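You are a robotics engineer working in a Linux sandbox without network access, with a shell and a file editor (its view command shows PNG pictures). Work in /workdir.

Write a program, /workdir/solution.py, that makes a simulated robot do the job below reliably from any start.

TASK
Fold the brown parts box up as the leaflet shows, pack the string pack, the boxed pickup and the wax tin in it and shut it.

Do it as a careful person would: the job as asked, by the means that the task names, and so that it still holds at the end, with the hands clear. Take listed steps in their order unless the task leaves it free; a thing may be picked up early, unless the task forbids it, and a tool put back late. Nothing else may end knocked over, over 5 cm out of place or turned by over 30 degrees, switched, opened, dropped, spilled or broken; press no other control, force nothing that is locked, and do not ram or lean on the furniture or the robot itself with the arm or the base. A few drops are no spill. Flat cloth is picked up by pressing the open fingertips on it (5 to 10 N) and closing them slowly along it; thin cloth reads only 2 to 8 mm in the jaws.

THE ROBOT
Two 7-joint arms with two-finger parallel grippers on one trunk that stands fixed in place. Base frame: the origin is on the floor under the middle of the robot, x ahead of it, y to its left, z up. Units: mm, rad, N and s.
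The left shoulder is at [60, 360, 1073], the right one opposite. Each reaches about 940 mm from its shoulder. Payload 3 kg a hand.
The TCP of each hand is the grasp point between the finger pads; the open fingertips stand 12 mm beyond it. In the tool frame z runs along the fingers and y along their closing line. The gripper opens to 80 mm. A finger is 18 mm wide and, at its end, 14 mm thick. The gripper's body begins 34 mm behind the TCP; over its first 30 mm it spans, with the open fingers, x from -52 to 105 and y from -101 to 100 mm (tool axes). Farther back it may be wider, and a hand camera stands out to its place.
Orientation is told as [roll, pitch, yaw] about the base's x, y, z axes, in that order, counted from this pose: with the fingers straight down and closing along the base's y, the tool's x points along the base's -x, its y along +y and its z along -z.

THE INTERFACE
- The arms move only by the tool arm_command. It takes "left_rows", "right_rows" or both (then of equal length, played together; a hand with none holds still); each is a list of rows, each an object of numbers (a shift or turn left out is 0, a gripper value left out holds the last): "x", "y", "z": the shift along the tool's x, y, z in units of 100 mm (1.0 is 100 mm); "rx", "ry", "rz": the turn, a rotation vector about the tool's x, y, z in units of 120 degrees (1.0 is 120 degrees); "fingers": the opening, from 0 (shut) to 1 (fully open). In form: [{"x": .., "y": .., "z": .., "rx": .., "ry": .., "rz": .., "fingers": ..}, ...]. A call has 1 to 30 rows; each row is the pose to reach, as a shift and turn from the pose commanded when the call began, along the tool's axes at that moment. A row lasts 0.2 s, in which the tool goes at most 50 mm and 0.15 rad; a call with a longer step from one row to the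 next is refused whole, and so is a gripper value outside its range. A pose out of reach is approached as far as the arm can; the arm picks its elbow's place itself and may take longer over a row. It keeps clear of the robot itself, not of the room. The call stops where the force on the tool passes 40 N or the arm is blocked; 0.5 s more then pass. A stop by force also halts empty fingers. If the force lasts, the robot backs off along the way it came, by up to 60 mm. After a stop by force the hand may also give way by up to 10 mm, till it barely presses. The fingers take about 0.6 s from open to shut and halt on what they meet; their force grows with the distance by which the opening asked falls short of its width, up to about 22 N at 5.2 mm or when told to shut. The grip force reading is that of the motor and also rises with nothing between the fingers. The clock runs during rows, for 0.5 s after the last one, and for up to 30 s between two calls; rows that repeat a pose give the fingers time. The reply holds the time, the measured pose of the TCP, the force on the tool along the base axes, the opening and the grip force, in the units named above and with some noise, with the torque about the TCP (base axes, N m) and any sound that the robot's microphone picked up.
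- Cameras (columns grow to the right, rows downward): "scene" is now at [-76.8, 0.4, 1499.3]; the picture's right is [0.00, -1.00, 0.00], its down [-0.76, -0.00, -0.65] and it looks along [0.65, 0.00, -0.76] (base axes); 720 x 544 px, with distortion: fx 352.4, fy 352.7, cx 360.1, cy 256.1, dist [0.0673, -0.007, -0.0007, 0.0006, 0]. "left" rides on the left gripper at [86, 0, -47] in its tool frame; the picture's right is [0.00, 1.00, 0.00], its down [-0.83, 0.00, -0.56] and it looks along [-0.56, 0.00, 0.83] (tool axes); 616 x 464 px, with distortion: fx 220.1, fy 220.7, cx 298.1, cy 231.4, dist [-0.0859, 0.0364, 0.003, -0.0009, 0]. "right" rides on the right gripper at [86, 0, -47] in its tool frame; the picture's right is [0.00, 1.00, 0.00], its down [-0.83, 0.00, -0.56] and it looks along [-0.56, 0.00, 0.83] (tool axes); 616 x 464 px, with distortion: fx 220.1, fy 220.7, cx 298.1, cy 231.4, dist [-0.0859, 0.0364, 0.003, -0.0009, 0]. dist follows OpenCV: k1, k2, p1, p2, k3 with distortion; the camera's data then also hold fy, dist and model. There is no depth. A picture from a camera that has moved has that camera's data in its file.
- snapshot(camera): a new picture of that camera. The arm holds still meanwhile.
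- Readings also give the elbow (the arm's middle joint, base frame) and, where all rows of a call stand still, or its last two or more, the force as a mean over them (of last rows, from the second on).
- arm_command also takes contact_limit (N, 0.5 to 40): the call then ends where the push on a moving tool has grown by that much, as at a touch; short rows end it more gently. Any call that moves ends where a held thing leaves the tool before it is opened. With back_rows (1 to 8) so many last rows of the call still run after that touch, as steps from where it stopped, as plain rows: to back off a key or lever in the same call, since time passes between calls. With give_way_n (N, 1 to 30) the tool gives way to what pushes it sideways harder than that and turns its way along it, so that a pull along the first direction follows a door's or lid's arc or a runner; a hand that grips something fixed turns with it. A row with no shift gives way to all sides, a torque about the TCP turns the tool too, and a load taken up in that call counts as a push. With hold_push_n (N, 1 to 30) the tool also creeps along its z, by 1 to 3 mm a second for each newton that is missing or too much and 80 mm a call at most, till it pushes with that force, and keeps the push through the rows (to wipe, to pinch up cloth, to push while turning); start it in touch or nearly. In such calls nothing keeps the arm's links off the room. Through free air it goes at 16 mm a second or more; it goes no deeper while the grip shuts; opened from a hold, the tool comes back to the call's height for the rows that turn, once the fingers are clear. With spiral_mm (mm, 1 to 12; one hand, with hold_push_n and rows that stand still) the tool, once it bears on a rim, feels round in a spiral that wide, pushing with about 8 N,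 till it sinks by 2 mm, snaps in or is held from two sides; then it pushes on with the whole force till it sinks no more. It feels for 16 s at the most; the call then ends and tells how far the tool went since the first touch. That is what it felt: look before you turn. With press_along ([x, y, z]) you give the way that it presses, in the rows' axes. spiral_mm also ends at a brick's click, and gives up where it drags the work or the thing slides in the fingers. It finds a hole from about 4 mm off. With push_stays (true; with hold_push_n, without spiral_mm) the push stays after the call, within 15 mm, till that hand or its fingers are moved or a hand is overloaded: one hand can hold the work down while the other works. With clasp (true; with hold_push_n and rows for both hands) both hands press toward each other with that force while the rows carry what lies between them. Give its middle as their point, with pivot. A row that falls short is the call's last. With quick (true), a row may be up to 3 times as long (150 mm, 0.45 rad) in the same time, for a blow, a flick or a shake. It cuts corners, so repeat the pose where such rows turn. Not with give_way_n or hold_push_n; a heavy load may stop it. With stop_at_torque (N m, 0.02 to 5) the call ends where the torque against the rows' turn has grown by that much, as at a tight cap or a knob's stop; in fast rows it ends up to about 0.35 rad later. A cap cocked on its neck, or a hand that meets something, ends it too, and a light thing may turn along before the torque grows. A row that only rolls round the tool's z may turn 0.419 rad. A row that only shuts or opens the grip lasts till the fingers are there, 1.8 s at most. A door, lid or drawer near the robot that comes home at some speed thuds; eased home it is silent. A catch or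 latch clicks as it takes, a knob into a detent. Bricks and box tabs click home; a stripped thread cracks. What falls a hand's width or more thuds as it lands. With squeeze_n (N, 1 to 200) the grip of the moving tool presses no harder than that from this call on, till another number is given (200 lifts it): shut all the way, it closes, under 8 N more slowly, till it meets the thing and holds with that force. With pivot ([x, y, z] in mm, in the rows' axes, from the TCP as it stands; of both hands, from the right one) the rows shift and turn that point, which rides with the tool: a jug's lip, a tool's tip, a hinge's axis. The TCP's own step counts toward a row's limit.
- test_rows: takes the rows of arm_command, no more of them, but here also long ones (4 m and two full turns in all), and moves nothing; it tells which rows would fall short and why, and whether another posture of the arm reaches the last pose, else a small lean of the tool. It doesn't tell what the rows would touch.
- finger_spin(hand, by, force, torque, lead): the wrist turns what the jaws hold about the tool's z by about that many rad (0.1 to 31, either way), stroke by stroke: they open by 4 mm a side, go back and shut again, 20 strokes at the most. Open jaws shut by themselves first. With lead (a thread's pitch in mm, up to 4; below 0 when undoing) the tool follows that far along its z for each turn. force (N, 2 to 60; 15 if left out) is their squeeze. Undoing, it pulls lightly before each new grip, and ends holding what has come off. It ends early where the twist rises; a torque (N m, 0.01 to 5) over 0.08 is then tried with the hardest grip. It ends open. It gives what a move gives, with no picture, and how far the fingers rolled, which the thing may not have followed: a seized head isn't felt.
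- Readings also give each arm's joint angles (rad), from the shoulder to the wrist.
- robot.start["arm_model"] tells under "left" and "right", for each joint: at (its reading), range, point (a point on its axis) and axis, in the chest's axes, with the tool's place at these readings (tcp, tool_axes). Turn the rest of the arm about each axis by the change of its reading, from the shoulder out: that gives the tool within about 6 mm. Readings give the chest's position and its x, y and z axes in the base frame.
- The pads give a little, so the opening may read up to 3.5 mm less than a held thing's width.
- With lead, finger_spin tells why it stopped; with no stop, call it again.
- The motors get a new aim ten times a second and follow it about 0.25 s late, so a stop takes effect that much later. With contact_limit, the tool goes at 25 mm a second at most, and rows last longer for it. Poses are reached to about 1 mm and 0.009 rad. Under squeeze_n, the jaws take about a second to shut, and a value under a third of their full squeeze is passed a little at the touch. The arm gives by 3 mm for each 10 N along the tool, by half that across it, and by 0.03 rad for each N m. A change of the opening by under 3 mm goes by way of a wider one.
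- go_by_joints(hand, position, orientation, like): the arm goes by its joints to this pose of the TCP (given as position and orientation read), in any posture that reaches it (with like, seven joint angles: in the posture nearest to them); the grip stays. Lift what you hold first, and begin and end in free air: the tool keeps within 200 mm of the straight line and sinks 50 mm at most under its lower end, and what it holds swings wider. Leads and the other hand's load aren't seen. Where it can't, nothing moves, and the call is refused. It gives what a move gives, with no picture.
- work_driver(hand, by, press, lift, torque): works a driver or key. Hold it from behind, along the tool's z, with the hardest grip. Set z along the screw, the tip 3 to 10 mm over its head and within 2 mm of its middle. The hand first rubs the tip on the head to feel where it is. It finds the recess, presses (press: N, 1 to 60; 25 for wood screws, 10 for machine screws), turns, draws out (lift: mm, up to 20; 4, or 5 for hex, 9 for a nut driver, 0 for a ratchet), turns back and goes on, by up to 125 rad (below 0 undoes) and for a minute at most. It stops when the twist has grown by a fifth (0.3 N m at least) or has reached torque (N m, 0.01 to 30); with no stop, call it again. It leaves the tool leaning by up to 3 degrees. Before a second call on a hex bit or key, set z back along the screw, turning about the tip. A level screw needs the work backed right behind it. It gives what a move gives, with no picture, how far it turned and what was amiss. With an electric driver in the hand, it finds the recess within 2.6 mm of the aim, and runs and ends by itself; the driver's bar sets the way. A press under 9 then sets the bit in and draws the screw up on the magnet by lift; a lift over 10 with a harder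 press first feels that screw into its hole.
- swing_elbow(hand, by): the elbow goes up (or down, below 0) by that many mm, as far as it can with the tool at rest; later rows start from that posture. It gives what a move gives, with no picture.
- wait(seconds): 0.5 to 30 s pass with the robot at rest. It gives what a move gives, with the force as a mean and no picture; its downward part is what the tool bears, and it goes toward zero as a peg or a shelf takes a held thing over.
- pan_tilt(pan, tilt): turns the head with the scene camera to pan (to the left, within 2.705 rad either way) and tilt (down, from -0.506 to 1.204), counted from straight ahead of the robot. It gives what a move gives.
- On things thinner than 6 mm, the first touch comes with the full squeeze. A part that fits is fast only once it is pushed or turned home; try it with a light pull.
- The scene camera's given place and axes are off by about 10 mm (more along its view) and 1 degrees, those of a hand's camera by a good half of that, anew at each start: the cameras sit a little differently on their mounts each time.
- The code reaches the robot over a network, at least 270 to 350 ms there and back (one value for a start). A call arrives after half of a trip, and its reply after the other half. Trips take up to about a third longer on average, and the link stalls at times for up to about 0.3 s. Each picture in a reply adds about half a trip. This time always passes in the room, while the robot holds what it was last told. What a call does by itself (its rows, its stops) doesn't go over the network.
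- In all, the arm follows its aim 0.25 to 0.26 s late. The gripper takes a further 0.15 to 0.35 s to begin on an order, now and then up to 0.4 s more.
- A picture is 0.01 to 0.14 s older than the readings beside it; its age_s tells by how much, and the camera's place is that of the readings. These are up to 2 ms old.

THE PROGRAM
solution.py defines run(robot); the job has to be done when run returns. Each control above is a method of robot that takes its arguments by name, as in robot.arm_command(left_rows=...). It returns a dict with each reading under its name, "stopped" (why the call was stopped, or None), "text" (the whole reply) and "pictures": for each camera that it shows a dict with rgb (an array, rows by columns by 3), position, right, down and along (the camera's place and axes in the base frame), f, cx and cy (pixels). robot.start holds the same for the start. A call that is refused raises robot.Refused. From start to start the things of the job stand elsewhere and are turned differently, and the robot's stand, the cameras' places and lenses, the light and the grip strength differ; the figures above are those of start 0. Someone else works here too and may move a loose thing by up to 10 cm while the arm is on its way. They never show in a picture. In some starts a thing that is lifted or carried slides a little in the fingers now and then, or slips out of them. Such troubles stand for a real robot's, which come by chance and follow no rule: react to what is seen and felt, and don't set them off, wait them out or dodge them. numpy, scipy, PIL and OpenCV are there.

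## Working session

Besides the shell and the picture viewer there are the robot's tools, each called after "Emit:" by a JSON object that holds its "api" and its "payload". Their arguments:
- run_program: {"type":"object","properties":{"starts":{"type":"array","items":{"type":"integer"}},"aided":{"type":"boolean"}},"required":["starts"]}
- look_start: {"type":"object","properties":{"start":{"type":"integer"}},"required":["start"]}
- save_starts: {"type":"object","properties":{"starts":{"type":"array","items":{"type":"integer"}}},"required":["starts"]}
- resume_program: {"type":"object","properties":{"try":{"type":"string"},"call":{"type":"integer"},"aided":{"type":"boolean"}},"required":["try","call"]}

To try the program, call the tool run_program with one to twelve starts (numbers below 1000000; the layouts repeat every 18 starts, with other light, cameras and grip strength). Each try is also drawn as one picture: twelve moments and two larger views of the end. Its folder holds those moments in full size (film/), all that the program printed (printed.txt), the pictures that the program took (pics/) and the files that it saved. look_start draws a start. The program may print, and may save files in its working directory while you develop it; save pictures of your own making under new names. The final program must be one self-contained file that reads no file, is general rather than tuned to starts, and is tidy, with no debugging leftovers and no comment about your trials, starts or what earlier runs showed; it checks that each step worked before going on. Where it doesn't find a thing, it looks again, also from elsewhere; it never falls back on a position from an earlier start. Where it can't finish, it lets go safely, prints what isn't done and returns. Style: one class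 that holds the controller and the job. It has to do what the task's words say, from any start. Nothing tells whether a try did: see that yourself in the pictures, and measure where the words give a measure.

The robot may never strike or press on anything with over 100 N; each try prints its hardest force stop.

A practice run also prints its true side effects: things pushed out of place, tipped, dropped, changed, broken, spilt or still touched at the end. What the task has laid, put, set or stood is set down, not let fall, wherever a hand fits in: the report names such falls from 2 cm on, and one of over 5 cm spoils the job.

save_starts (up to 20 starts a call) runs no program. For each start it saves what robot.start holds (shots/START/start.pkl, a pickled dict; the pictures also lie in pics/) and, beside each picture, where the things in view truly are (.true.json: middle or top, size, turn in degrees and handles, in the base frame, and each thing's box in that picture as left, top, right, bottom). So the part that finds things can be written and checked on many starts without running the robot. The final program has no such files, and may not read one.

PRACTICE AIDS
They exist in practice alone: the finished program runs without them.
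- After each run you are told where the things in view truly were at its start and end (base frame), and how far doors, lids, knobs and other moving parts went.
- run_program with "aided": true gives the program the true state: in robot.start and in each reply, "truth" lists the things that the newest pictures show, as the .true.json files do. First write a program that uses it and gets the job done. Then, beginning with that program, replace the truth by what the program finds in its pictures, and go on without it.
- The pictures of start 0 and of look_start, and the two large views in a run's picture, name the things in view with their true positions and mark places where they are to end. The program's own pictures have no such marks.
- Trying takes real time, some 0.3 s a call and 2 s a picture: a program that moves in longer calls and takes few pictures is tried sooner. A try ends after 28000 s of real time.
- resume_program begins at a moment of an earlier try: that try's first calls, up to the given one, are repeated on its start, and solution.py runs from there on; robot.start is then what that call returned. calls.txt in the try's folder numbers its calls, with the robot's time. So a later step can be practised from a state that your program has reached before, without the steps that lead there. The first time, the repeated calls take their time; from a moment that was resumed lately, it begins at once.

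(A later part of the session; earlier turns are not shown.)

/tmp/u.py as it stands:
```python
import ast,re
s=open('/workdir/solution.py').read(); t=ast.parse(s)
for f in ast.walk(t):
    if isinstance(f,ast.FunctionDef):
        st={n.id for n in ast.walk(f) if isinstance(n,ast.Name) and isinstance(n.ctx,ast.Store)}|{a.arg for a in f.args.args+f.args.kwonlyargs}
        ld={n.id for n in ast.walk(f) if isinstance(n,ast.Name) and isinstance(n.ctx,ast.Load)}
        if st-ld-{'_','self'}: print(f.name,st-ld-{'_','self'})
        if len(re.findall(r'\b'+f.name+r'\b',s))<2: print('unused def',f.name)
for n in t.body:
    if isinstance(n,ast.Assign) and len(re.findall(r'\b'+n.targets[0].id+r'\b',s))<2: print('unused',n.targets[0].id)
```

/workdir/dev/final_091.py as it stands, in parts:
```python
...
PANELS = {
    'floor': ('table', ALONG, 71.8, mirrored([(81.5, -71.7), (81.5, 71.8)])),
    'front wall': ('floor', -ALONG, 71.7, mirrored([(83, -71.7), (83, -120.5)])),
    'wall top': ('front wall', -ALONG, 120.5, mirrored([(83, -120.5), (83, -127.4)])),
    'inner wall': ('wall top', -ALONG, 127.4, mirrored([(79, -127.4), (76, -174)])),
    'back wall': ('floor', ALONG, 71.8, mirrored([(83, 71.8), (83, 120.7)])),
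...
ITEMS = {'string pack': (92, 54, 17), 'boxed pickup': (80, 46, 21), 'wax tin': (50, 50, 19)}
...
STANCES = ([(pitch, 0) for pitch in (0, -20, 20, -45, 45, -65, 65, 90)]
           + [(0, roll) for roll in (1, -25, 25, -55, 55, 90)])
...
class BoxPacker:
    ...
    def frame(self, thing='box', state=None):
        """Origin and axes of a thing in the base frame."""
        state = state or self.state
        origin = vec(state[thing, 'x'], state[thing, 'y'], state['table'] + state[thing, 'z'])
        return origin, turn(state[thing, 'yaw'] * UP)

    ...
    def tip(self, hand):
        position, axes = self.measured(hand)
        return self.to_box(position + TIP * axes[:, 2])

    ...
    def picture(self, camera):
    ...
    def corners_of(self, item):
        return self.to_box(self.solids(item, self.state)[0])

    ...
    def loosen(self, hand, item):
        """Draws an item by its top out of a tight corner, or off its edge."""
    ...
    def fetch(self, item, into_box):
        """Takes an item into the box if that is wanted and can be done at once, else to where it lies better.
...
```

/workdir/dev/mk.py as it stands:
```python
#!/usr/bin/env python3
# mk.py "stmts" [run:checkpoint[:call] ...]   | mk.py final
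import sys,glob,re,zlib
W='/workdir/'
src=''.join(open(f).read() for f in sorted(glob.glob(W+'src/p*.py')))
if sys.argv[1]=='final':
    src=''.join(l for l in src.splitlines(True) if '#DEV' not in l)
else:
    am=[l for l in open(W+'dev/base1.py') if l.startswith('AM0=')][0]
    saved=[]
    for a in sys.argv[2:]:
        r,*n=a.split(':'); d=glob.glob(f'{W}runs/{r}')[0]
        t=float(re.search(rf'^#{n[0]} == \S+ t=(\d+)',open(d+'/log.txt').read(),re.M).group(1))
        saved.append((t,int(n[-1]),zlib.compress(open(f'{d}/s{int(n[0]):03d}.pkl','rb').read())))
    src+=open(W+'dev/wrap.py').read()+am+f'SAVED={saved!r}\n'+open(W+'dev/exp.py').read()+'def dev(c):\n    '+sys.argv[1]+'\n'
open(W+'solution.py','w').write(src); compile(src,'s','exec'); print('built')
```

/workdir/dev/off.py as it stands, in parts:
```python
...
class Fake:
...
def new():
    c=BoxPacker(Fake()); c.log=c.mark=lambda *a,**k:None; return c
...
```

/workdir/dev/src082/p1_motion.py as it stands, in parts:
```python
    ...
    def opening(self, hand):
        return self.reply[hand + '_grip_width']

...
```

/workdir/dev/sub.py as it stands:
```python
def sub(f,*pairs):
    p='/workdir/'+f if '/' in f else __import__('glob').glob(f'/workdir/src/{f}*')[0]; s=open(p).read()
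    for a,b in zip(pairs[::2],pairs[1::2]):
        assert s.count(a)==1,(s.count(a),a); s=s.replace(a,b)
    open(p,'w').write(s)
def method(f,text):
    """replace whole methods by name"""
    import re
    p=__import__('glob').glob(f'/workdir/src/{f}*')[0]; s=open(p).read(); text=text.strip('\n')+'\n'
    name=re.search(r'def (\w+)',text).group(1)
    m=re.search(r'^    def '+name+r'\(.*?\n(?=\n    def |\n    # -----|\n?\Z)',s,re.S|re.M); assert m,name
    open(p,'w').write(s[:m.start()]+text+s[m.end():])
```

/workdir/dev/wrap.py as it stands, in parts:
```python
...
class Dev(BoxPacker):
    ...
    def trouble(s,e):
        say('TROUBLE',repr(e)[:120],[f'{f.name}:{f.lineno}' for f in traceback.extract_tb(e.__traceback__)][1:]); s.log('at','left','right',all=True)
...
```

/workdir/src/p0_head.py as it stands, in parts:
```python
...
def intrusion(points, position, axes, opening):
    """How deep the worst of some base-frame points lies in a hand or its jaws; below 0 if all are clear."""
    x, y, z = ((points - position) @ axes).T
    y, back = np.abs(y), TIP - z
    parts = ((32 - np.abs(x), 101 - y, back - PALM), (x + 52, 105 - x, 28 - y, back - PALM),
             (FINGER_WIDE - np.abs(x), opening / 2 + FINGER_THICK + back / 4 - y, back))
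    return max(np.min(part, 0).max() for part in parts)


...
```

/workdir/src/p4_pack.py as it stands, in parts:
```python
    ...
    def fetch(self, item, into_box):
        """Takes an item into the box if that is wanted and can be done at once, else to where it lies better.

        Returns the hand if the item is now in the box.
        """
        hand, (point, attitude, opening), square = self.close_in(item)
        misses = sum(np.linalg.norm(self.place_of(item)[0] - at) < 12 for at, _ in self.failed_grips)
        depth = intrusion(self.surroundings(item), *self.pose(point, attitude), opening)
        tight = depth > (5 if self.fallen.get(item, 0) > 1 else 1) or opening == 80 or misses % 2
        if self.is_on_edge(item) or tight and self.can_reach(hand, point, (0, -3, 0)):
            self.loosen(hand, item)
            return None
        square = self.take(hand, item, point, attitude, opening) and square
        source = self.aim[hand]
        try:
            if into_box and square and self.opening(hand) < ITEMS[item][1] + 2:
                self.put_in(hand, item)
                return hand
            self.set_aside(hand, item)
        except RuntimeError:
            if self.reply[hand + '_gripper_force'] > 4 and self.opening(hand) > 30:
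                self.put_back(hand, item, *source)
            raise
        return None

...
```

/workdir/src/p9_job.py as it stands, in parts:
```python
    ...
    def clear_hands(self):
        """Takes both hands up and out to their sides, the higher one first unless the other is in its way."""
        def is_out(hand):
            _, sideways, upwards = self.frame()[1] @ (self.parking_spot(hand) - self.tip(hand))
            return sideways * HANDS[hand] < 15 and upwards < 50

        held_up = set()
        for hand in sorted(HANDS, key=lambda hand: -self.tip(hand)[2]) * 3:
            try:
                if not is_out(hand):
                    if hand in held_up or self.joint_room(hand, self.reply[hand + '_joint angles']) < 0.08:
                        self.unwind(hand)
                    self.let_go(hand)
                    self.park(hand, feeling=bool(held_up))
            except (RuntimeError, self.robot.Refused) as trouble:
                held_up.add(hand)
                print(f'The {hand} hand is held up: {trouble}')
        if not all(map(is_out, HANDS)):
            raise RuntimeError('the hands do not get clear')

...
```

```bash
cd /workdir && cat src/p3_fold.py
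```

```text
    # ---------------------------------------------------------------- ways of working the card

    def approach(self, hand, point, attitude, **options):
        """Goes over a point of the box, looks whether the box is still there, and goes down."""
        for _ in range(3):
            self.hover(hand, point, attitude, **options)
            self.look(hand)
            if np.linalg.norm((self.aimed_tip(hand) - point)[:2]) < 8:
                break
        self.move(hand, (vec(point[0], point[1], max(point[2], 75)), attitude))
        self.move_exactly(hand, point, contact_limit=8, step=5)

    def hold(self, hand, u, v, attitude, force=25, **options):
        """Presses the blank onto the table and keeps it so."""
        self.approach(hand, vec(u, v, 14), attitude, **options)
        self.press_down(hand, force)

    def press_down(self, hand, force):
        self.touch(hand, -3, 4)
        self.stay(hand, 6, hold_push_n=force, push_stays=True, press_along=-UP)

    def hinge(self, panel, place):
        """For a panel whose parent lies flat: a point of its crease, the way it folds, and its depth."""
        _, way, crease, outline = PANELS[panel]
        depth = max(way[:2] @ point for point in outline) - crease
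        return way * crease + np.abs(np.cross(way, UP)) * place, -way, depth

    def lift_edge(self, hand, panel, place, attitude, **options):
        """Gets a flat panel off the table: a fingertip pushes on its cut edge and swings it up briskly."""
        hinge, inward, depth = self.hinge(panel, place)
        start = hinge - inward * (depth + 5) - corner(attitude, inward - UP)
        for attempt in range(5):
            self.hover(hand, start, attitude, **options)
            self.look(hand, {panel: self.state[panel]})
            if self.state[panel] > 20:
                return
            self.move(hand, (start + 40 * UP, attitude))
            self.move_exactly(hand, start + 6 * UP, contact_limit=6, step=5)
            # Beyond the table's edge the fingertip would sink and push on the table instead.
            if not self.move(hand, start - 2 * UP, contact_limit=2, step=1.2) or attempt % 2:
                self.move_exactly(hand, start + 1.2 * UP)
            self.stay(hand, 9, hold_push_n=12 + attempt, press_along=inward)
            self.log('push', hand)  #DEV
            pressed, radius = self.aimed_tip(hand), depth - 3
            self.move(hand, *[pressed + radius * (inward * (1 - cos(a)) + UP * sin(a)) for a in range(13, 79, 13)])
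            self.log('arc', hand)  #DEV
            self.shift(hand, 3 * UP - inward * (0.8 * radius + 8), step=12)
            self.state[panel] = 35
        raise RuntimeError(f'the {panel} does not come off the table')

    def crease(self, hand, panel, place, attitude, end_attitude, angle, strokes=1, dwell=8):
        """Slips a fingertip under a lifted panel and bends it far over, as card springs back by a third."""
        hinge, inward, depth = self.hinge(panel, place)
        attitude, end_attitude, radius = vec(*attitude), vec(*end_attitude), 26

        def pushing(a):
            leaning = attitude + (end_attitude - attitude) * np.clip((a - 90) / 30, 0, 1)
            r = radius + (37 - radius) * np.clip((a - 90) / 60, 0, 1)
            point = hinge - inward * (r * cos(a) + 1.5 * sin(a)) + UP * (1.5 + r * sin(a) - 1.5 * cos(a))
            return point - corner(leaning, inward - UP), leaning

        foot = hinge - corner(attitude, inward - UP)
        start = foot - inward * (depth + 3)
        self.move(hand, (start + 55 * UP, attitude))
        self.move_exactly(hand, start + 4 * UP, contact_limit=8, step=5)
        raising = [foot - inward * (depth * cos(a) + 1.5 * sin(a)) + UP * max(4, depth * (sin(a) - 1) + radius)
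                   for a in range(30, 91, 15)]
        self.move(hand, *raising, step=6)
        for _ in range(strokes):
            self.move(hand, *map(pushing, np.linspace(90, angle, 8)), step=6, rest=dwell)
            self.log('fold', hand)  #DEV
            self.move(hand, *map(pushing, np.linspace(angle, 70, 7)), step=12)
        self.move(hand, (hinge - 40 * inward + 70 * UP, attitude), step=15)

    def fold_flat_panel(self, hand, panel, lift, press, angle, least, elbow=0.4, height=110, **options):
        """Lifts and creases a panel till it stands at `least` degrees by itself.

        `lift` and `press` give the place along the crease and the hand's attitudes for these two parts.
        """
        self.lift_edge(hand, panel, *lift, elbow=elbow, height=height)
        hinge = self.hinge(panel, press[0])[0]
        for _ in range(3):
            self.crease(hand, panel, *press, angle, **options)
            self.move(hand, (hinge + 120 * UP, press[1]))
            self.look(hand, {panel: 0.66 * min(angle, 160) - 14})
            if self.state[panel] >= least:
                return
        raise RuntimeError(f'the {panel} does not stay up')

    # ---------------------------------------------------------------- the leaflet's steps

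    def fold_near_side(self):
        """The arm that gets there with less twist of its wrist folds; the other one holds."""
        def strain(hand):
            postures = [self.inverse(hand, *self.pose(vec(u, v * HANDS[hand], z), (0, lean, 18 * HANDS[hand])))[0]
                        for u, v, z, lean in ((-145, -35, 110, 0), (-55, 35, 20, -10))]
            return (max(abs(joints[4]) for joints in postures) + 0.7 * self.folders_tried.count(hand)
                    - min(self.joint_room(hand, joints) for joints in postures))

        folder, holder = sorted(HANDS, key=strain)
        self.folders_tried.append(folder)
        self.log(f'folder {folder} {strain(folder) - 0.7:.1f} {strain(holder):.1f}')  #DEV
        out = HANDS[holder]
        for lean in (20, 16, 12, 8, 4):
            u, v, attitude = 74 - 1.2 * lean, (60 - lean) * out, (0, lean, 18 * out)
            if self.can_reach(holder, vec(u + 10, v, -10), attitude):
                break
        self.hold(holder, u, v, attitude)
        self.fold_flat_panel(folder, 'near side', (35 * out, (0, 0, -12 * out)),
                             (-35 * out, (0, 0, -18 * out), (0, -10, -20 * out)),
                             angle=150, least=65, strokes=2, dwell=4)

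    def fold_far_side(self):
        self.park('left', -180)
        self.hold('right', -42, -20, (0, 0, -18))
        self.fold_flat_panel('left', 'far side', (-15, (-180, 0, 12)), (35, (-180, 0, 18), (-180, 10, 20)),
                             angle=150, least=65, strokes=2, dwell=4)

    def obstacles(self, views, grid):
        """A table map of what is not bare table: things on it, its edges and what lies beyond them."""
        maps = []
        for view in views:
            colour = self.sample(view, cv2.GaussianBlur(view['colour'], (0, 0), 1.2), grid)
            slope = np.hypot(*np.gradient(colour[..., 2]))
            busy = ((slope > 0.04) | (np.abs(colour[..., :2]).max(-1) > 0.1)).astype(np.float32)
            busy[cv2.dilate(self.cover('box', view, self.state, grid), np.ones((9, 9), np.uint8)) > 0] = 0
            maps.append(np.where(np.isnan(slope), 1, busy))
        return np.min(maps, 0).astype(np.float32)

    def choose_workplace(self, views):
        """The place and turn for the blank where both arms work well and the table around it is free."""
        origin, yaw = self.frame()[0], self.state['box', 'yaw']
        middle, reach, size = vec(520, 25), 300, 400
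        busy = self.obstacles(views, self.grid(middle, reach + size))
        patch = self.grid(vec(0, 0), size)
        places = self.grid(middle, reach)
        best = (np.inf,)
        for new_yaw in range(-8, 21, 4):
            u, v, _ = np.moveaxis(patch @ turn(new_yaw * UP), -1, 0)
            blank = (np.abs(u) < np.interp(v, (-205, -200, -135, -128, 125, 240, 255, 320, 325),
                                           (-1, 80, 80, 131, 131, 120, 75, 60, -1)))
            fingers = (u > 0) & (u < 172) & (v > -130) & (v < 330)
            near_fingers = (u < 0) & (u > -150) & (v > -60) & (v < 230)
            room = (blank + 0.3 * fingers + 0.05 * near_fingers).astype(np.float32)
            cost = cv2.matchTemplate(busy, room, cv2.TM_CCORR) / 40 + ((new_yaw - 4) / 8) ** 2
            cost += ((places[..., 0] - middle[0]) / 90) ** 2 + ((places[..., 1] - middle[1]) / 35) ** 2
            cell = np.unravel_index(np.argmin(cost), cost.shape)
            best = min(best, (cost[cell], *places[cell][:2], new_yaw))
        return vec(*best[1:3], origin[2]), best[3] - yaw

    def square_up(self):
        """Takes the blank by its raised side and slides it in front of the robot."""
        views = [self.picture('scene'), self.view_from('right', vec(540, 0), 330, lean=25)]
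        self.look('right', {'near side': 80})
        grip = vec(-82, 20, 22)
        self.approach('right', grip - 2 * ACROSS, (90, 0, 0), grip=40)
        place, swing = self.choose_workplace(views)
        self.log(f'workplace {place} {swing + self.state["box", "yaw"]:.0f}')  #DEV
        self.stay('right', 5, grip=0)
        if not 0.5 < self.opening('right') < 6:
            raise RuntimeError('the near side is not between the fingers')
        self.move('right', (self.to_box(place) + turn(swing * UP) @ grip, (90 + swing, 0, 0)), step=15)
        self.stay('right', 3, grip=40)
        self.state.update({('box', 'x'): place[0], ('box', 'y'): place[1]})
        self.state['box', 'yaw'] += swing
        self.hover('right', (0, 0), (90, 0, 0), 150, grip=80)
        self.look('right', {'near side': 80})
        if np.linalg.norm(self.to_box(place)) > 20:
            raise RuntimeError('the blank did not come along')

    def fold_ear(self, hand, side, end):
        """Sweeps an ear inwards, low down and with the hand turning along so that it pushes squarely."""
        hinge = vec(81.5 * side, 68.3 * end, 14)

        def behind(angle, gap=0, rise=0):
            along, normal = vec(-side * sin(angle), end * cos(angle), 0), vec(side * cos(angle), end * sin(angle), 0)
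            lean = 5 * np.clip((90 - angle) / 45, 0, 1) * normal[:2]
            return (hinge + along * (41 - angle / 48) + normal * (10 + gap) + rise * UP,
                    vec(-end * (angle if side < 0 else 180 - angle), *lean))

        self.reach(hand, *behind(0, 24))
        self.move(hand, *map(behind, np.linspace(0, 145, 20)), step=12, rest=4)
        self.log('ear', hand)  #DEV
        self.move(hand, *map(behind, (128, 110, 92, 75)), behind(72, 3, 55), step=15)

    def pinch_back_ear(self, side):
        """Squeezes a back ear against its side, so that it stays square and cannot catch the back wall."""
        self.reach('left', vec(75 * side, 102, 12), (-90, 0, 0), grip=47)
        self.move('left', vec(75 * side, 40, 12), step=10)
        self.log('sweep', 'left')  #DEV
        self.move('left', (vec(71 * side, 40, 12), (-90, 0, 0), 27), (vec(76.5 * side, 40, 12), (-90, 0, 0), 13),
                  grip=47, step=1.4, rest=6)
        self.log('pinch', 'left')  #DEV
        self.move('left', vec(75 * side, 40, 12), grip=47, rest=3)
        self.move('left', vec(75 * side, 92, 12), vec(75 * side, 92, 70), step=15)

    def check_ears(self, hand, end, angle):
        ears = {f'{side} {end} ear': angle for side in SIDES}
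        self.hover(hand, (0, 20 * HANDS[hand]), (-90 * HANDS[hand], 0, 0), grip=80)
        self.look(hand, {**ears, 'near side': 80, 'far side': 80})
        if min(self.state[ear] for ear in ears) < 50:
            raise RuntimeError(f'a {end} ear still stands out')

    def fold_front_ears(self):
        self.hold('left', 0, 180, (-90, 0, 5), force=15, grip=80)
        for side in SIDES.values():
            self.fold_ear('right', side, -1)
        self.check_ears('right', 'front', 76)

    def fold_back_ears(self):
        self.hold('right', 0, -155, (90, 0, -5), force=20, grip=80)
        for side in SIDES.values():
            self.fold_ear('left', side, 1)
            self.pinch_back_ear(side)
        self.check_ears('left', 'back', 92)

    def on_inner_wall(self, front, inner, radius):
        """A point on the inner wall's outer face, for the angles of the front wall and of the bend above it."""
        return vec(0, -71.7 - 55.7 * cos(front) - radius * cos(front + inner) - 1.5 * sin(front + inner),
                   1.5 + 55.7 * sin(front) + radius * sin(front + inner) - 1.5 * cos(front + inner))

    def raise_front_wall(self):
        self.park('right', 90)
        self.hold('left', 0, 35, (-90, -4, 0))
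        self.log('hold', 'left')  #DEV
        self.lift_edge('right', 'inner wall', 0, (90, -5, 0))
        attitude = (90, 0, -10)
        edge = corner(attitude, ALONG - UP)
        self.move('right', (vec(0, -186, 50), attitude))
        self.move_exactly('right', vec(0, -186, 8), contact_limit=8, step=5)
        path = [vec(0, -167, 9), vec(0, -141, 7), self.on_inner_wall(8, 72, 8)]
        path += [self.on_inner_wall(angle, 62, 10) for angle in range(15, 86, 10)]
        self.move('right', *(path - edge), step=7, rest=3)
        self.log('front', 'right')  #DEV
        path = [self.on_inner_wall(60, 50, 10), self.on_inner_wall(35, 50, 10), vec(0, -150, 50), vec(0, -150, 110)]
        self.move('right', *(path - edge), step=12)
        self.look('right', {'front wall': 37, 'inner wall': 35})
        if self.state['front wall'] < 20:
            raise RuntimeError('the front wall did not come up')

    def straddling(self, front, angle, lean, outer):
        """The waypoint with one finger on the inner wall, `angle` below level, and the other at v = outer."""
        inner = self.on_inner_wall(front, 180 - front + angle, 30) + vec(0, 6.9, -5) * max(0, sin(angle))
        opening = (inner[1] - outer) / cos(lean)
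        return inner - vec(0, cos(lean), sin(lean)) * opening / 2, vec(0, 0, -lean), opening

    def roll_inner_wall(self):
        """Rolls the inner wall over the ears between the open fingers."""
        hand, attitude, self.clicks = 'right', (0, 0, -35), 0
        self.hold('left', 0, 170, (-90, 0, 8), force=17, grip=80)
        if self.rolled_before:
            path = [vec(0, -77.7 - 40 * cos(a), 1.5 + 40 * sin(a)) + 30 * vec(0, cos(35), sin(35))
                    for a in (45, 60, 80)]
            self.reach(hand, path[0] - 25 * ALONG, attitude, grip=60)
        else:
            path = [self.on_inner_wall(*at) - corner(attitude, ALONG, 40)
                    for at in ((30, 40, 35), (50, 40, 35), (70, 48, 37), (78, 60, 42))]
            self.reach(hand, path[0], attitude, grip=40)
        self.move(hand, *path, step=8, hard=True)
        self.log('F', hand)  #DEV
        for at in ((-20, 35), (-10, 35), (0, 30)):
            self.move(hand, self.straddling(80, *at, -86)[:2], grip=40, rest=2, hard=True)
            self.log(f'roll {at}', hand)  #DEV
        # A little sawing frees the wall from the tops of the ears.
        for _ in range(4):
            point = self.aimed_tip(hand) - 2 * UP
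            self.move(hand, *[point - 4 * ALONG, point + 4 * ALONG] * 5, point, step=4, hard=True)
            self.log('dither', hand)  #DEV
        self.let_go('left')
        for at in ((20, 20, -80), (40, 10, -78), (55, 5, -77), (70, 0, -76), (80, 0, -75), (90, 0, -74)):
            self.move(hand, self.straddling(87, *at), rest=3, hard=True)
            self.log(f'roll {at}', hand)  #DEV
        self.rolled_before = True

    def press_tabs_home(self):
        """Holds the tabs over their slots with a grip light enough to let them sink, and leans the palm on the wall."""
        hand = 'right'
        for squeeze in (5, 8, 4, 10, 5, 14):
            self.stay(hand, 4, grip=15, hard=True)
            self.move(hand, (vec(*self.aimed_tip(hand)[:2], 12), (0, 0, 0)), step=4, hard=True)
            self.stay(hand, 10, grip=0, squeeze_n=squeeze, hard=True)
            fine(self, 'pinch')  #DEV
            for push in (14, 23, 29, 29, 29):
                self.stay(hand, 10, hold_push_n=push, squeeze_n=min(squeeze, 6), hard=True)
                fine(self, f'squeeze {push}')  #DEV
                if self.clicks >= 2:
                    break
            self.stay(hand, 5, grip=14, squeeze_n=200, hard=True)
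            for push in (20, 28):
                self.stay(hand, 8, hold_push_n=push, hard=True)
            fine(self, 'open')  #DEV
            if self.clicks >= 2:
                break
        self.shift(hand, 14 * UP, grip=30, rest=3)

    def is_locked(self):
        return self.clicks >= 2 and self.state['front wall'] >= 80

    def lock_front_wall(self):
        self.park('right', 0)
        if self.state['front wall'] < 80:
            self.roll_inner_wall()
        else:
            self.approach('right', vec(0, -68.3, 22), (0, 0, 0), grip=30)
        self.press_tabs_home()
        self.state.update({panel: 90.0 for panel in PANELS if panel.endswith(('side', 'front ear'))})
        self.state.update({'wall top': 88.0, 'inner wall': 92.0})
        self.hover('right', (0, -80), (0, 0, 0), 150, grip=80)
        self.look('right', {'front wall': 90})
        if not self.is_locked():
            raise RuntimeError('the tabs are not in their slots')

    def on_front_wall(self, tilt, height=20.5):
        """The waypoint at which the fingers straddle the front wall of a tray that is tipped back."""
        point = vec(0, 71.8, 2.5) + turn(-tilt * ACROSS) @ vec(0, -140.1, height)
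        return point, vec(0, 0, tilt)

    def look_at_tilt(self, hand):
        self.look(hand, {key: self.state[key] for key in ('rocked', 'back wall')})
        return tray_tilt(self.state)

    def tip_tray(self, *tilts):
        """Takes the tray by its front wall, tips it about its back edge to each tilt in turn, and lets go."""
        self.hover('left', (0, -70), (0, 0, 0), 170, grip=30)
        tilt = self.look_at_tilt('left')
        self.move('left', self.on_front_wall(tilt, 80))
        self.move_exactly('left', *self.on_front_wall(tilt), contact_limit=8, step=5)
        self.stay('left', 8, grip=0, squeeze_n=9)
        self.log('pinched', 'left')  #DEV
        if not 4 < self.opening('left') < 16:
            self.stay('left', 4, grip=30, squeeze_n=200)
            raise RuntimeError('the front wall is not between the fingers')
        for begin, end in zip((tilt, *tilts), tilts):
            path = map(self.on_front_wall, np.linspace(begin, end, 2 + int(abs(end - begin) / 5)))
            self.move('left', *path, step=15, rest=10 if end > begin else 0)
            self.log('tipped', 'left')  #DEV
        self.stay('left', 4, grip=24, squeeze_n=200)

    def raise_back_wall(self):
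        """Folds the tray over onto its back wall and leaves it leaning there, with the lid on the table."""
        self.tip_tray(90, 33)
        self.move('left', self.on_front_wall(33, 80), step=10)
        self.state.update({'rocked': 90, 'back wall': 33})
        self.hover('left', (0, -70), (0, 0, 0), 230, grip=80)
        self.look_at_tilt('left')
        if self.state['back wall'] < 25:
            raise RuntimeError('the back wall did not stay up')

    def hold_lid(self, hand, u, v, attitude):
        """Presses the lid onto the table, by way of an arc in case the box has rocked forward."""
        arc = [vec(u, 71.8 + (v - 71.8) * cos(a), 14 + (v - 71.8) * sin(a)) for a in range(44, -1, -4)]
        self.hover(hand, arc[0], attitude, 170)
        self.look_at_tilt(hand)
        self.move(hand, *arc, step=12)
        self.press_down(hand, 25)
        self.log('held', hand)  #DEV
        self.state['rocked'] = 90

    def fold_near_wing(self):
        self.park('left', 0)
        self.hold_lid('left', 52, 236, (0, 25, 18))
        self.fold_flat_panel('right', 'near wing', (215, (0, 0, -12)), (215, (0, 0, -12), (0, -5, -12)),
                             angle=168, least=75, height=140)

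    def fold_far_wing(self):
        self.park('left', -180)
        self.hold_lid('right', -45, 212, (0, -5, -18))
        self.fold_flat_panel('left', 'far wing', (222, (-180, 0, 17)), (230, (-180, 0, 18), (-180, 8, 20)),
                             angle=168, least=75, elbow=0.75)

    def crease_flap(self):
        """Bends the flap only part of the way: its spring against the inner wall is what keeps the lid shut."""
        self.park('left', -90)
        self.hold_lid('right', 0, 134, (90, -4, 0))
        self.fold_flat_panel('left', 'flap', (0, (-90, -5, 0)), (0, (-90, 0, 0), (-90, 0, 0)),
                             angle=93, least=35, dwell=2)

    def set_tray_down(self):
        """Lowers the tray onto its floor and presses the front wall home once more."""
        self.park('left', 0)
        self.tip_tray(0)
        self.move('left', vec(0, -68.3, 12), step=4)
        self.touch('left', 2, 4)
        self.stay('left', 12, hold_push_n=30)
        self.log('palm', 'left')  #DEV
        self.let_go('left')
        self.state['rocked'] = 0
        self.hover('left', (0, -70), (0, 0, 0), 230, grip=80)
        if self.look_at_tilt('left') > 10:
            raise RuntimeError('the tray does not stay on its floor')
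        self.state['rocked'] = 0
```

```bash
cd /workdir && cat > /tmp/e.py <<'EOF'
from sub import *
sub('p0', "    return max(np.min(part, 0).max() for part in parts)", "    return max(np.min(part, 0).max(initial=-np.inf) for part in parts)")
sub('p4', """        except RuntimeError:
            if self.reply[hand + '_gripper_force'] > 4 and self.opening(hand) > 30:""", """        except Exception:
            if self.reply[hand + '_gripper_force'] > 4 and self.opening(hand) > 30:""")
sub('p9', """            except (RuntimeError, self.robot.Refused) as trouble:
                self.trouble(trouble)  #DEV""", """            except Exception as trouble:
                self.trouble(trouble)  #DEV""")
EOF
dev/py /tmp/e.py; cat dev/off.py; ls dev
```

```text
import glob,pickle,sys,os
from PIL import Image
W='/workdir/'
exec(''.join(open(f).read() for f in sorted(glob.glob(W+'src/p*.py'))))
np.set_printoptions(precision=1,suppress=True,linewidth=200)
class Fake:
    start=pickle.load(open(W+'shots/0/start.pkl','rb'))
    def snapshot(s,camera): return {'pictures':{camera:s.pic}}
def new():
    c=BoxPacker(Fake()); c.log=c.mark=lambda *a,**k:None; return c
def load(c,f,state=False):
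    d=pickle.load(open(f,'rb')); d['pic']['rgb']=cv2.imdecode(d['pic']['rgb'],1); c.robot.pic=d['pic']
    if state: c.state=dict(d['state']); c.bench_colour=dict(d['bench'])
    c.reply=d.get('reply',c.reply)
    v=c.picture(d['camera']); v['truth']=d['truth']; v['file']=f; return v
def draw(c,v,thing='box',z=2,edges=True):
    im=cv2.resize(v['rgb'],None,fx=z,fy=z,interpolation=cv2.INTER_CUBIC)
    P=lambda p:((c.pixels(v,p)+.5)*z-.5)
    for s in c.solids(thing,c.state):
        r=s[1::2]; pts=np.concatenate([np.linspace(a,b,6) for a,b in zip(r,np.roll(r,-1,0))])
        cv2.polylines(im,[(P(pts)*16).astype(np.int32)],True,(0,255,255),1,cv2.LINE_AA,4)
    if edges:
        m=c.edges(thing,v,4); eye,ax=c.camera(v,c.state)
        for p in P(eye+m['rays']@ax.T): cv2.circle(im,tuple((p*16).astype(int)),16,(255,0,0),-1,cv2.LINE_AA,4)
    return im
def save(ims,n=3,f='/tmp/m.png'):
    ims=[cv2.resize(i,ims[0].shape[1::-1]) for i in ims]
    while len(ims)%n: ims.append(0*ims[0])
    Image.fromarray(np.vstack([np.hstack(ims[i:i+n]) for i in range(0,len(ims),n)])).save(f)
base0.py
base1.py
cal.py
cal2.py
cam.py
col.py
drop.sh
ends.py
ev2.py
ev3.py
evi.py
exp.py
fallback_057.py
fallback_062.py
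fallback_076.py
fallback_080.py
final_082.py
final_091.py
items.py
mk.py
mk.sh
model.py
mont.py
off.py
py
src052
src056
src061
src062
src064
src067
src074
src076
src079
src082
sub.py
sum.sh
t1.py
top.py
wrap.py
```

```bash
cd /workdir && cat > /tmp/fz.py <<'EOF'
from off import *
import traceback,collections,time
rng=np.random.default_rng(0)
res=collections.Counter()
t0=time.time()
for n in range(150):
    c=new()
    c.state.update({('box','x'):rng.uniform(430,620),('box','y'):rng.uniform(0,50),('box','yaw'):rng.uniform(-8,20)})
    for p in PANELS:
        if not p.endswith(('floor','tab')): c.state[p]=90.
    c.state.update({'back wall':rng.choice([10,33,48]),'lid':0,'flap':50})
    for it in ITEMS:
        c.state.update({(it,'x'):rng.uniform(450,880),(it,'y'):rng.uniform(-400,400),(it,'yaw'):rng.uniform(0,180)})
        if rng.random()<0.2:
            p,r=STANCES[rng.integers(len(STANCES))]; c.state[it,'pitch']=p; c.state[it,'roll']=r
            c.state[it,'z']-=c.corners_of(it)[:,2].min()
        c.table_points.append(c.frame(it)[0])
    c.robot.pic=Fake.start['pictures']['scene']; c.overview=c.picture('scene'); c.overview['state']=dict(c.state)
    def play(hand,poses,**k): c.aim[hand]=poses[-1][:2]; return False
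    c.play=play; c.measured=lambda h:c.aim[h]; c.settle_elbow=lambda *a:None; c.touch=lambda h,*a:c.tip(h)
    c.picture=lambda h:None; c.spot_close=lambda *a:None; c.inspect_box=lambda:None; c.sync=lambda h:None
    it=list(ITEMS)[n%3]
    for name,f in (('fetch',lambda:c.fetch(it,False)),('loosen',lambda:c.loosen('left',it))):
        try: f(); res[name+' ok']+=1
        except RuntimeError as e: res[name+' '+str(e)]+=1
        except Exception: res['CRASH']+=1; traceback.print_exc()
    if time.time()-t0>400: break
print(res)
EOF
dev/py /tmp/fz.py 2>&1 | tail -30; dev/mk.py final && python3 /tmp/u.py; rm dev/final_091.py
```

```text
Counter({'fetch ok': 150, 'loosen ok': 150})
built
unused def __init__
```

Emit:
{"api": "run_program", "payload": {"starts": [6024,6025,6026,6027,6028,6029,6034,6036,6037,6039,6040,6041]}}

```text
start 6024: the program ran to its end; ended at 1278 s after 609 calls; force stops 0; side effects: none; picture: runs/092_start6024/film.png
truly, at the start (base frame, mm): brown parts box middle [538.0, 60.0, 741.0], turned 18.0 degrees; string pack middle [739.0, 271.0, 748.0], turned -172.0 degrees; brown parts box inside top [537.0, 62.0, 743.0], turned 18.0 degrees; boxed pickup middle [784.0, 134.0, 750.0], turned -157.0 degrees; wax tin middle [765.0, -78.0, 749.0], turned -171.0 degrees; brown parts box right lid wing middle [571.0, 271.0, 741.0], turned to 0.0 degrees (shut 90.0, open 0.0); brown parts box lid middle [481.0, 239.0, 741.0], turned to 0.0 degrees (shut 90.0, open 0.0); brown parts box lid flap middle [455.0, 321.0, 741.0], turned to 0.0 degrees (shut 90.0, open 0.0); brown parts box right back ear middle [610.0, 184.0, 741.0], turned to 0.0 degrees (shut 90.0, open 0.0); brown parts box inner wall middle [583.0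, -84.0, 741.0], turned to 0.0 degrees (shut 90.0, open 0.0); brown parts box back wall middle [509.0, 152.0, 741.0], turned to -0.0 degrees (shut 90.0, open 0.0); brown parts box wall top middle [575.0, -58.0, 741.0], turned to -0.0 degrees (shut 90.0, open 0.0); brown parts box front wall middle [567.0, -31.0, 741.0], turned to -0.0 degrees (shut 90.0, open 0.0); brown parts box left lid wing middle [389.0, 213.0, 741.0], turned to 0.0 degrees (shut 90.0, open 0.0); brown parts box left front ear middle [466.0, -64.0, 741.0], turned to -0.0 degrees (shut 90.0, open 0.0); brown parts box right front ear middle [668.0, 0.0, 741.0], turned to -0.0 degrees (shut 90.0, open 0.0)
truly, at the end (base frame, mm): brown parts box inside top [550.0, 18.0, 743.0], turned 7.0 degrees; brown parts box back wall middle [542.0, 89.0, 766.0], turned to 87.5 degrees (shut 90.0, open 0.0); brown parts box wall top middle [559.0, -51.0, 791.0], turned to 89.7 degrees (shut 90.0, open 0.0); brown parts box front wall middle [559.0, -55.0, 766.0], turned to 89.4 degrees (shut 90.0, open 0.0); brown parts box inner wall middle [558.0, -47.0, 766.0], turned to 89.5 degrees (shut 90.0, open 0.0); brown parts box lid middle [550.0, 24.0, 789.0], turned to 93.4 degrees (shut 90.0, open 0.0); brown parts box left lid wing middle [474.0, 12.0, 771.0], turned to 90.8 degrees (shut 90.0, open 0.0); brown parts box left side middle [469.0, 7.0, 766.0], turned to 89.4 degrees (shut 90.0, open 0.0)
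truly, parts that move: brown parts box right lid wing turns from 90 (shut) to 0 (open) degrees: 0 at the start, 0 to 166.7 on the way, 91.3 at the end; brown parts box lid turns from 90 (shut) to 0 (open) degrees: 0 at the start, -0.7 to 93.4 on the way, 93.4 at the end; brown parts box lid flap turns from 90 (shut) to 0 (open) degrees: 0 at the start, 0 to 102.3 on the way, 86.3 at the end; brown parts box right back ear turns from 90 (shut) to 0 (open) degrees: 0 at the start, -9 to 165.3 on the way, 89.4 at the end; brown parts box inner wall turns from 90 (shut) to 0 (open) degrees: 0 at the start, 0 to 122.7 on the way, 89.5 at the end; brown parts box back wall turns from 90 (shut) to 0 (open) degrees: -0 at the start, -0.9 to 90.5 on the way, 87.5 at the end; brown parts box wall top turns from 90 (shut) to 0 (open) degrees: -0 at the start, -0.2 to 91.4 on the way, 89.7 at the end; brown parts box front wall turns from 90 (shut) to 0 (open) degrees: -0 at the start, -0.2 to 91.2 on the way, 89.4 at the end
The box is folded, packed and shut.

start 6025: the program ran to its end; ended at 1280 s after 611 calls; force stops 0; side effects: none; picture: runs/092_start6025/film.png
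truly, at the start (base frame, mm): brown parts box middle [543.0, 172.0, 741.0], turned 26.0 degrees; string pack middle [714.0, 337.0, 748.0], turned -127.0 degrees; brown parts box inside top [542.0, 174.0, 743.0], turned 26.0 degrees; boxed pickup middle [763.0, 147.0, 750.0], turned 163.0 degrees; wax tin middle [766.0, -9.0, 749.0], turned 51.0 degrees; brown parts box inner wall middle [609.0, 36.0, 741.0], turned to -0.0 degrees (shut 90.0, open 0.0); brown parts box right lid wing middle [546.0, 385.0, 741.0], turned to 0.0 degrees (shut 90.0, open 0.0); brown parts box wall top middle [597.0, 61.0, 741.0], turned to -0.0 degrees (shut 90.0, open 0.0); brown parts box right back ear middle [596.0, 305.0, 741.0], turned to 0.0 degrees (shut 90.0, open 0.0); brown parts box front wall middle [585.0, 86.0, 741.0], turned to -0.0 degrees (shut 90.0, open 0.0); brown parts box lid middle [461.0, 341.0, 741.0], turned to -0.0 degrees (shut 90.0, open 0.0); brown parts box left front ear middle [490.0, 38.0, 741.0], turned to -0.0 degrees (shut 90.0, open 0.0); brown parts box back wall middle [501.0, 259.0, 741.0], turned to -0.0 degrees (shut 90.0, open 0.0); brown parts box right front ear middle [681.0, 131.0, 741.0], turned to -0.0 degrees (shut 90.0, open 0.0); brown parts box lid flap middle [423.0, 418.0, 741.0], turned to 0.0 degrees (shut 90.0, open 0.0); brown parts box right side middle [638.0, 219.0, 741.0], turned to -0.0 degrees (shut 90.0, open 0.0)
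truly, at the end (base frame, mm): brown parts box back wall middle [539.0, 101.0, 766.0], turned to 87.4 degrees (shut 90.0, open 0.0); brown parts box lid middle [552.0, 37.0, 791.0], turned to 92.4 degrees (shut 90.0, open 0.0); brown parts box wall top middle [567.0, -37.0, 791.0], turned to 89.6 degrees (shut 90.0, open 0.0); brown parts box front wall middle [568.0, -40.0, 766.0], turned to 89.4 degrees (shut 90.0, open 0.0); brown parts box left lid wing middle [477.0, 18.0, 772.0], turned to 89.3 degrees (shut 90.0, open 0.0); brown parts box inner wall middle [567.0, -33.0, 766.0], turned to 89.6 degrees (shut 90.0, open 0.0); brown parts box lid flap middle [566.0, -29.0, 771.0], turned to 87.2 degrees (shut 90.0, open 0.0); brown parts box left side middle [474.0, 13.0, 766.0], turned to 89.2 degrees (shut 90.0, open 0.0); brown parts box right side middle [634.0, 46.0, 766.0], turned to 89.2 degrees (shut 90.0, open 0.0)
truly, parts that move: brown parts box inner wall turns from 90 (shut) to 0 (open) degrees: -0 at the start, -0 to 124.5 on the way, 89.6 at the end; brown parts box right lid wing turns from 90 (shut) to 0 (open) degrees: 0 at the start, 0 to 168.1 on the way, 92.2 at the end; brown parts box wall top turns from 90 (shut) to 0 (open) degrees: -0 at the start, -0.2 to 91.3 on the way, 89.6 at the end; brown parts box right back ear turns from 90 (shut) to 0 (open) degrees: 0 at the start, -13.5 to 165.5 on the way, 89.4 at the end; brown parts box front wall turns from 90 (shut) to 0 (open) degrees: -0 at the start, -0.2 to 91.4 on the way, 89.4 at the end; brown parts box lid turns from 90 (shut) to 0 (open) degrees: -0 at the start, -0.7 to 92.4 on the way, 92.4 at the end; brown parts box left front ear turns from 90 (shut) to 0 (open) degrees: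 -0 at the start, -11.3 to 143.8 on the way, 89.6 at the end; brown parts box back wall turns from 90 (shut) to 0 (open) degrees: -0 at the start, -0.9 to 90.5 on the way, 87.4 at the end
The box is folded, packed and shut.

start 6026: the program ran to its end; ended at 1301 s after 607 calls; force stops 0; side effects: none; picture: runs/092_start6026/film.png
truly, at the start (base frame, mm): brown parts box middle [563.0, -55.0, 741.0], turned 22.0 degrees; string pack middle [769.0, 193.0, 748.0], turned -88.0 degrees; brown parts box inside top [562.0, -54.0, 743.0], turned 22.0 degrees; boxed pickup middle [716.0, 343.0, 750.0], turned 22.0 degrees; wax tin middle [756.0, 34.0, 749.0], turned 110.0 degrees; brown parts box wall top middle [608.0, -171.0, 741.0], turned to -0.0 degrees (shut 90.0, open 0.0); brown parts box front wall middle [598.0, -145.0, 741.0], turned to -0.0 degrees (shut 90.0, open 0.0); brown parts box inner wall middle [618.0, -196.0, 741.0], turned to 0.0 degrees (shut 90.0, open 0.0); brown parts box right front ear middle [697.0, -107.0, 741.0], turned to -0.0 degrees (shut 90.0, open 0.0); brown parts box left front ear middle [500.0, -185.0, 741.0], turned to -0.0 degrees (shut 90.0, open 0.0); brown parts box right side middle [661.0, -16.0, 741.0], turned to -0.0 degrees (shut 90.0, open 0.0); brown parts box left side middle [464.0, -94.0, 741.0], turned to -0.0 degrees (shut 90.0, open 0.0); brown parts box lid flap middle [462.0, 200.0, 741.0], turned to 0.0 degrees (shut 90.0, open 0.0); brown parts box back wall middle [527.0, 34.0, 741.0], turned to -0.0 degrees (shut 90.0, open 0.0); brown parts box right lid wing middle [582.0, 157.0, 741.0], turned to 0.0 degrees (shut 90.0, open 0.0); brown parts box right back ear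 middle [626.0, 73.0, 741.0], turned to 0.0 degrees (shut 90.0, open 0.0)
truly, at the end (base frame, mm): brown parts box back wall middle [544.0, 92.0, 766.0], turned to 87.4 degrees (shut 90.0, open 0.0); brown parts box wall top middle [572.0, -46.0, 791.0], turned to 89.9 degrees (shut 90.0, open 0.0); brown parts box front wall middle [572.0, -50.0, 766.0], turned to 89.4 degrees (shut 90.0, open 0.0); brown parts box lid middle [557.0, 28.0, 790.0], turned to 93.0 degrees (shut 90.0, open 0.0); brown parts box inner wall middle [571.0, -43.0, 766.0], turned to 89.3 degrees (shut 90.0, open 0.0); brown parts box left lid wing middle [482.0, 10.0, 771.0], turned to 89.7 degrees (shut 90.0, open 0.0); brown parts box left side middle [478.0, 5.0, 766.0], turned to 89.3 degrees (shut 90.0, open 0.0)
truly, parts that move: brown parts box wall top turns from 90 (shut) to 0 (open) degrees: -0 at the start, -0.2 to 91.6 on the way, 89.9 at the end; brown parts box front wall turns from 90 (shut) to 0 (open) degrees: -0 at the start, -0.2 to 92.6 on the way, 89.4 at the end; brown parts box inner wall turns from 90 (shut) to 0 (open) degrees: 0 at the start, 0 to 123.4 on the way, 89.3 at the end; brown parts box right front ear turns from 90 (shut) to 0 (open) degrees: -0 at the start, -8.5 to 144.7 on the way, 89.6 at the end; brown parts box left front ear turns from 90 (shut) to 0 (open) degrees: -0 at the start, -6.6 to 143.5 on the way, 89.6 at the end; brown parts box right side turns from 90 (shut) to 0 (open) degrees: -0 at the start, -0 to 138.8 on the way, 89.3 at the end; brown parts box left side turns from 90 (shut) to 0 (open) degrees: -0 at the start, -0 to 137.8 on the way, 89.3 at the end; brown parts box lid flap turns from 90 (shut) to 0 (open) degrees: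 0 at the start, 0 to 104.6 on the way, 86.6 at the end
The box is folded, packed and shut.

start 6027: the program ran to its end; ended at 1299 s after 619 calls; force stops 0; side effects: none; picture: runs/092_start6027/film.png
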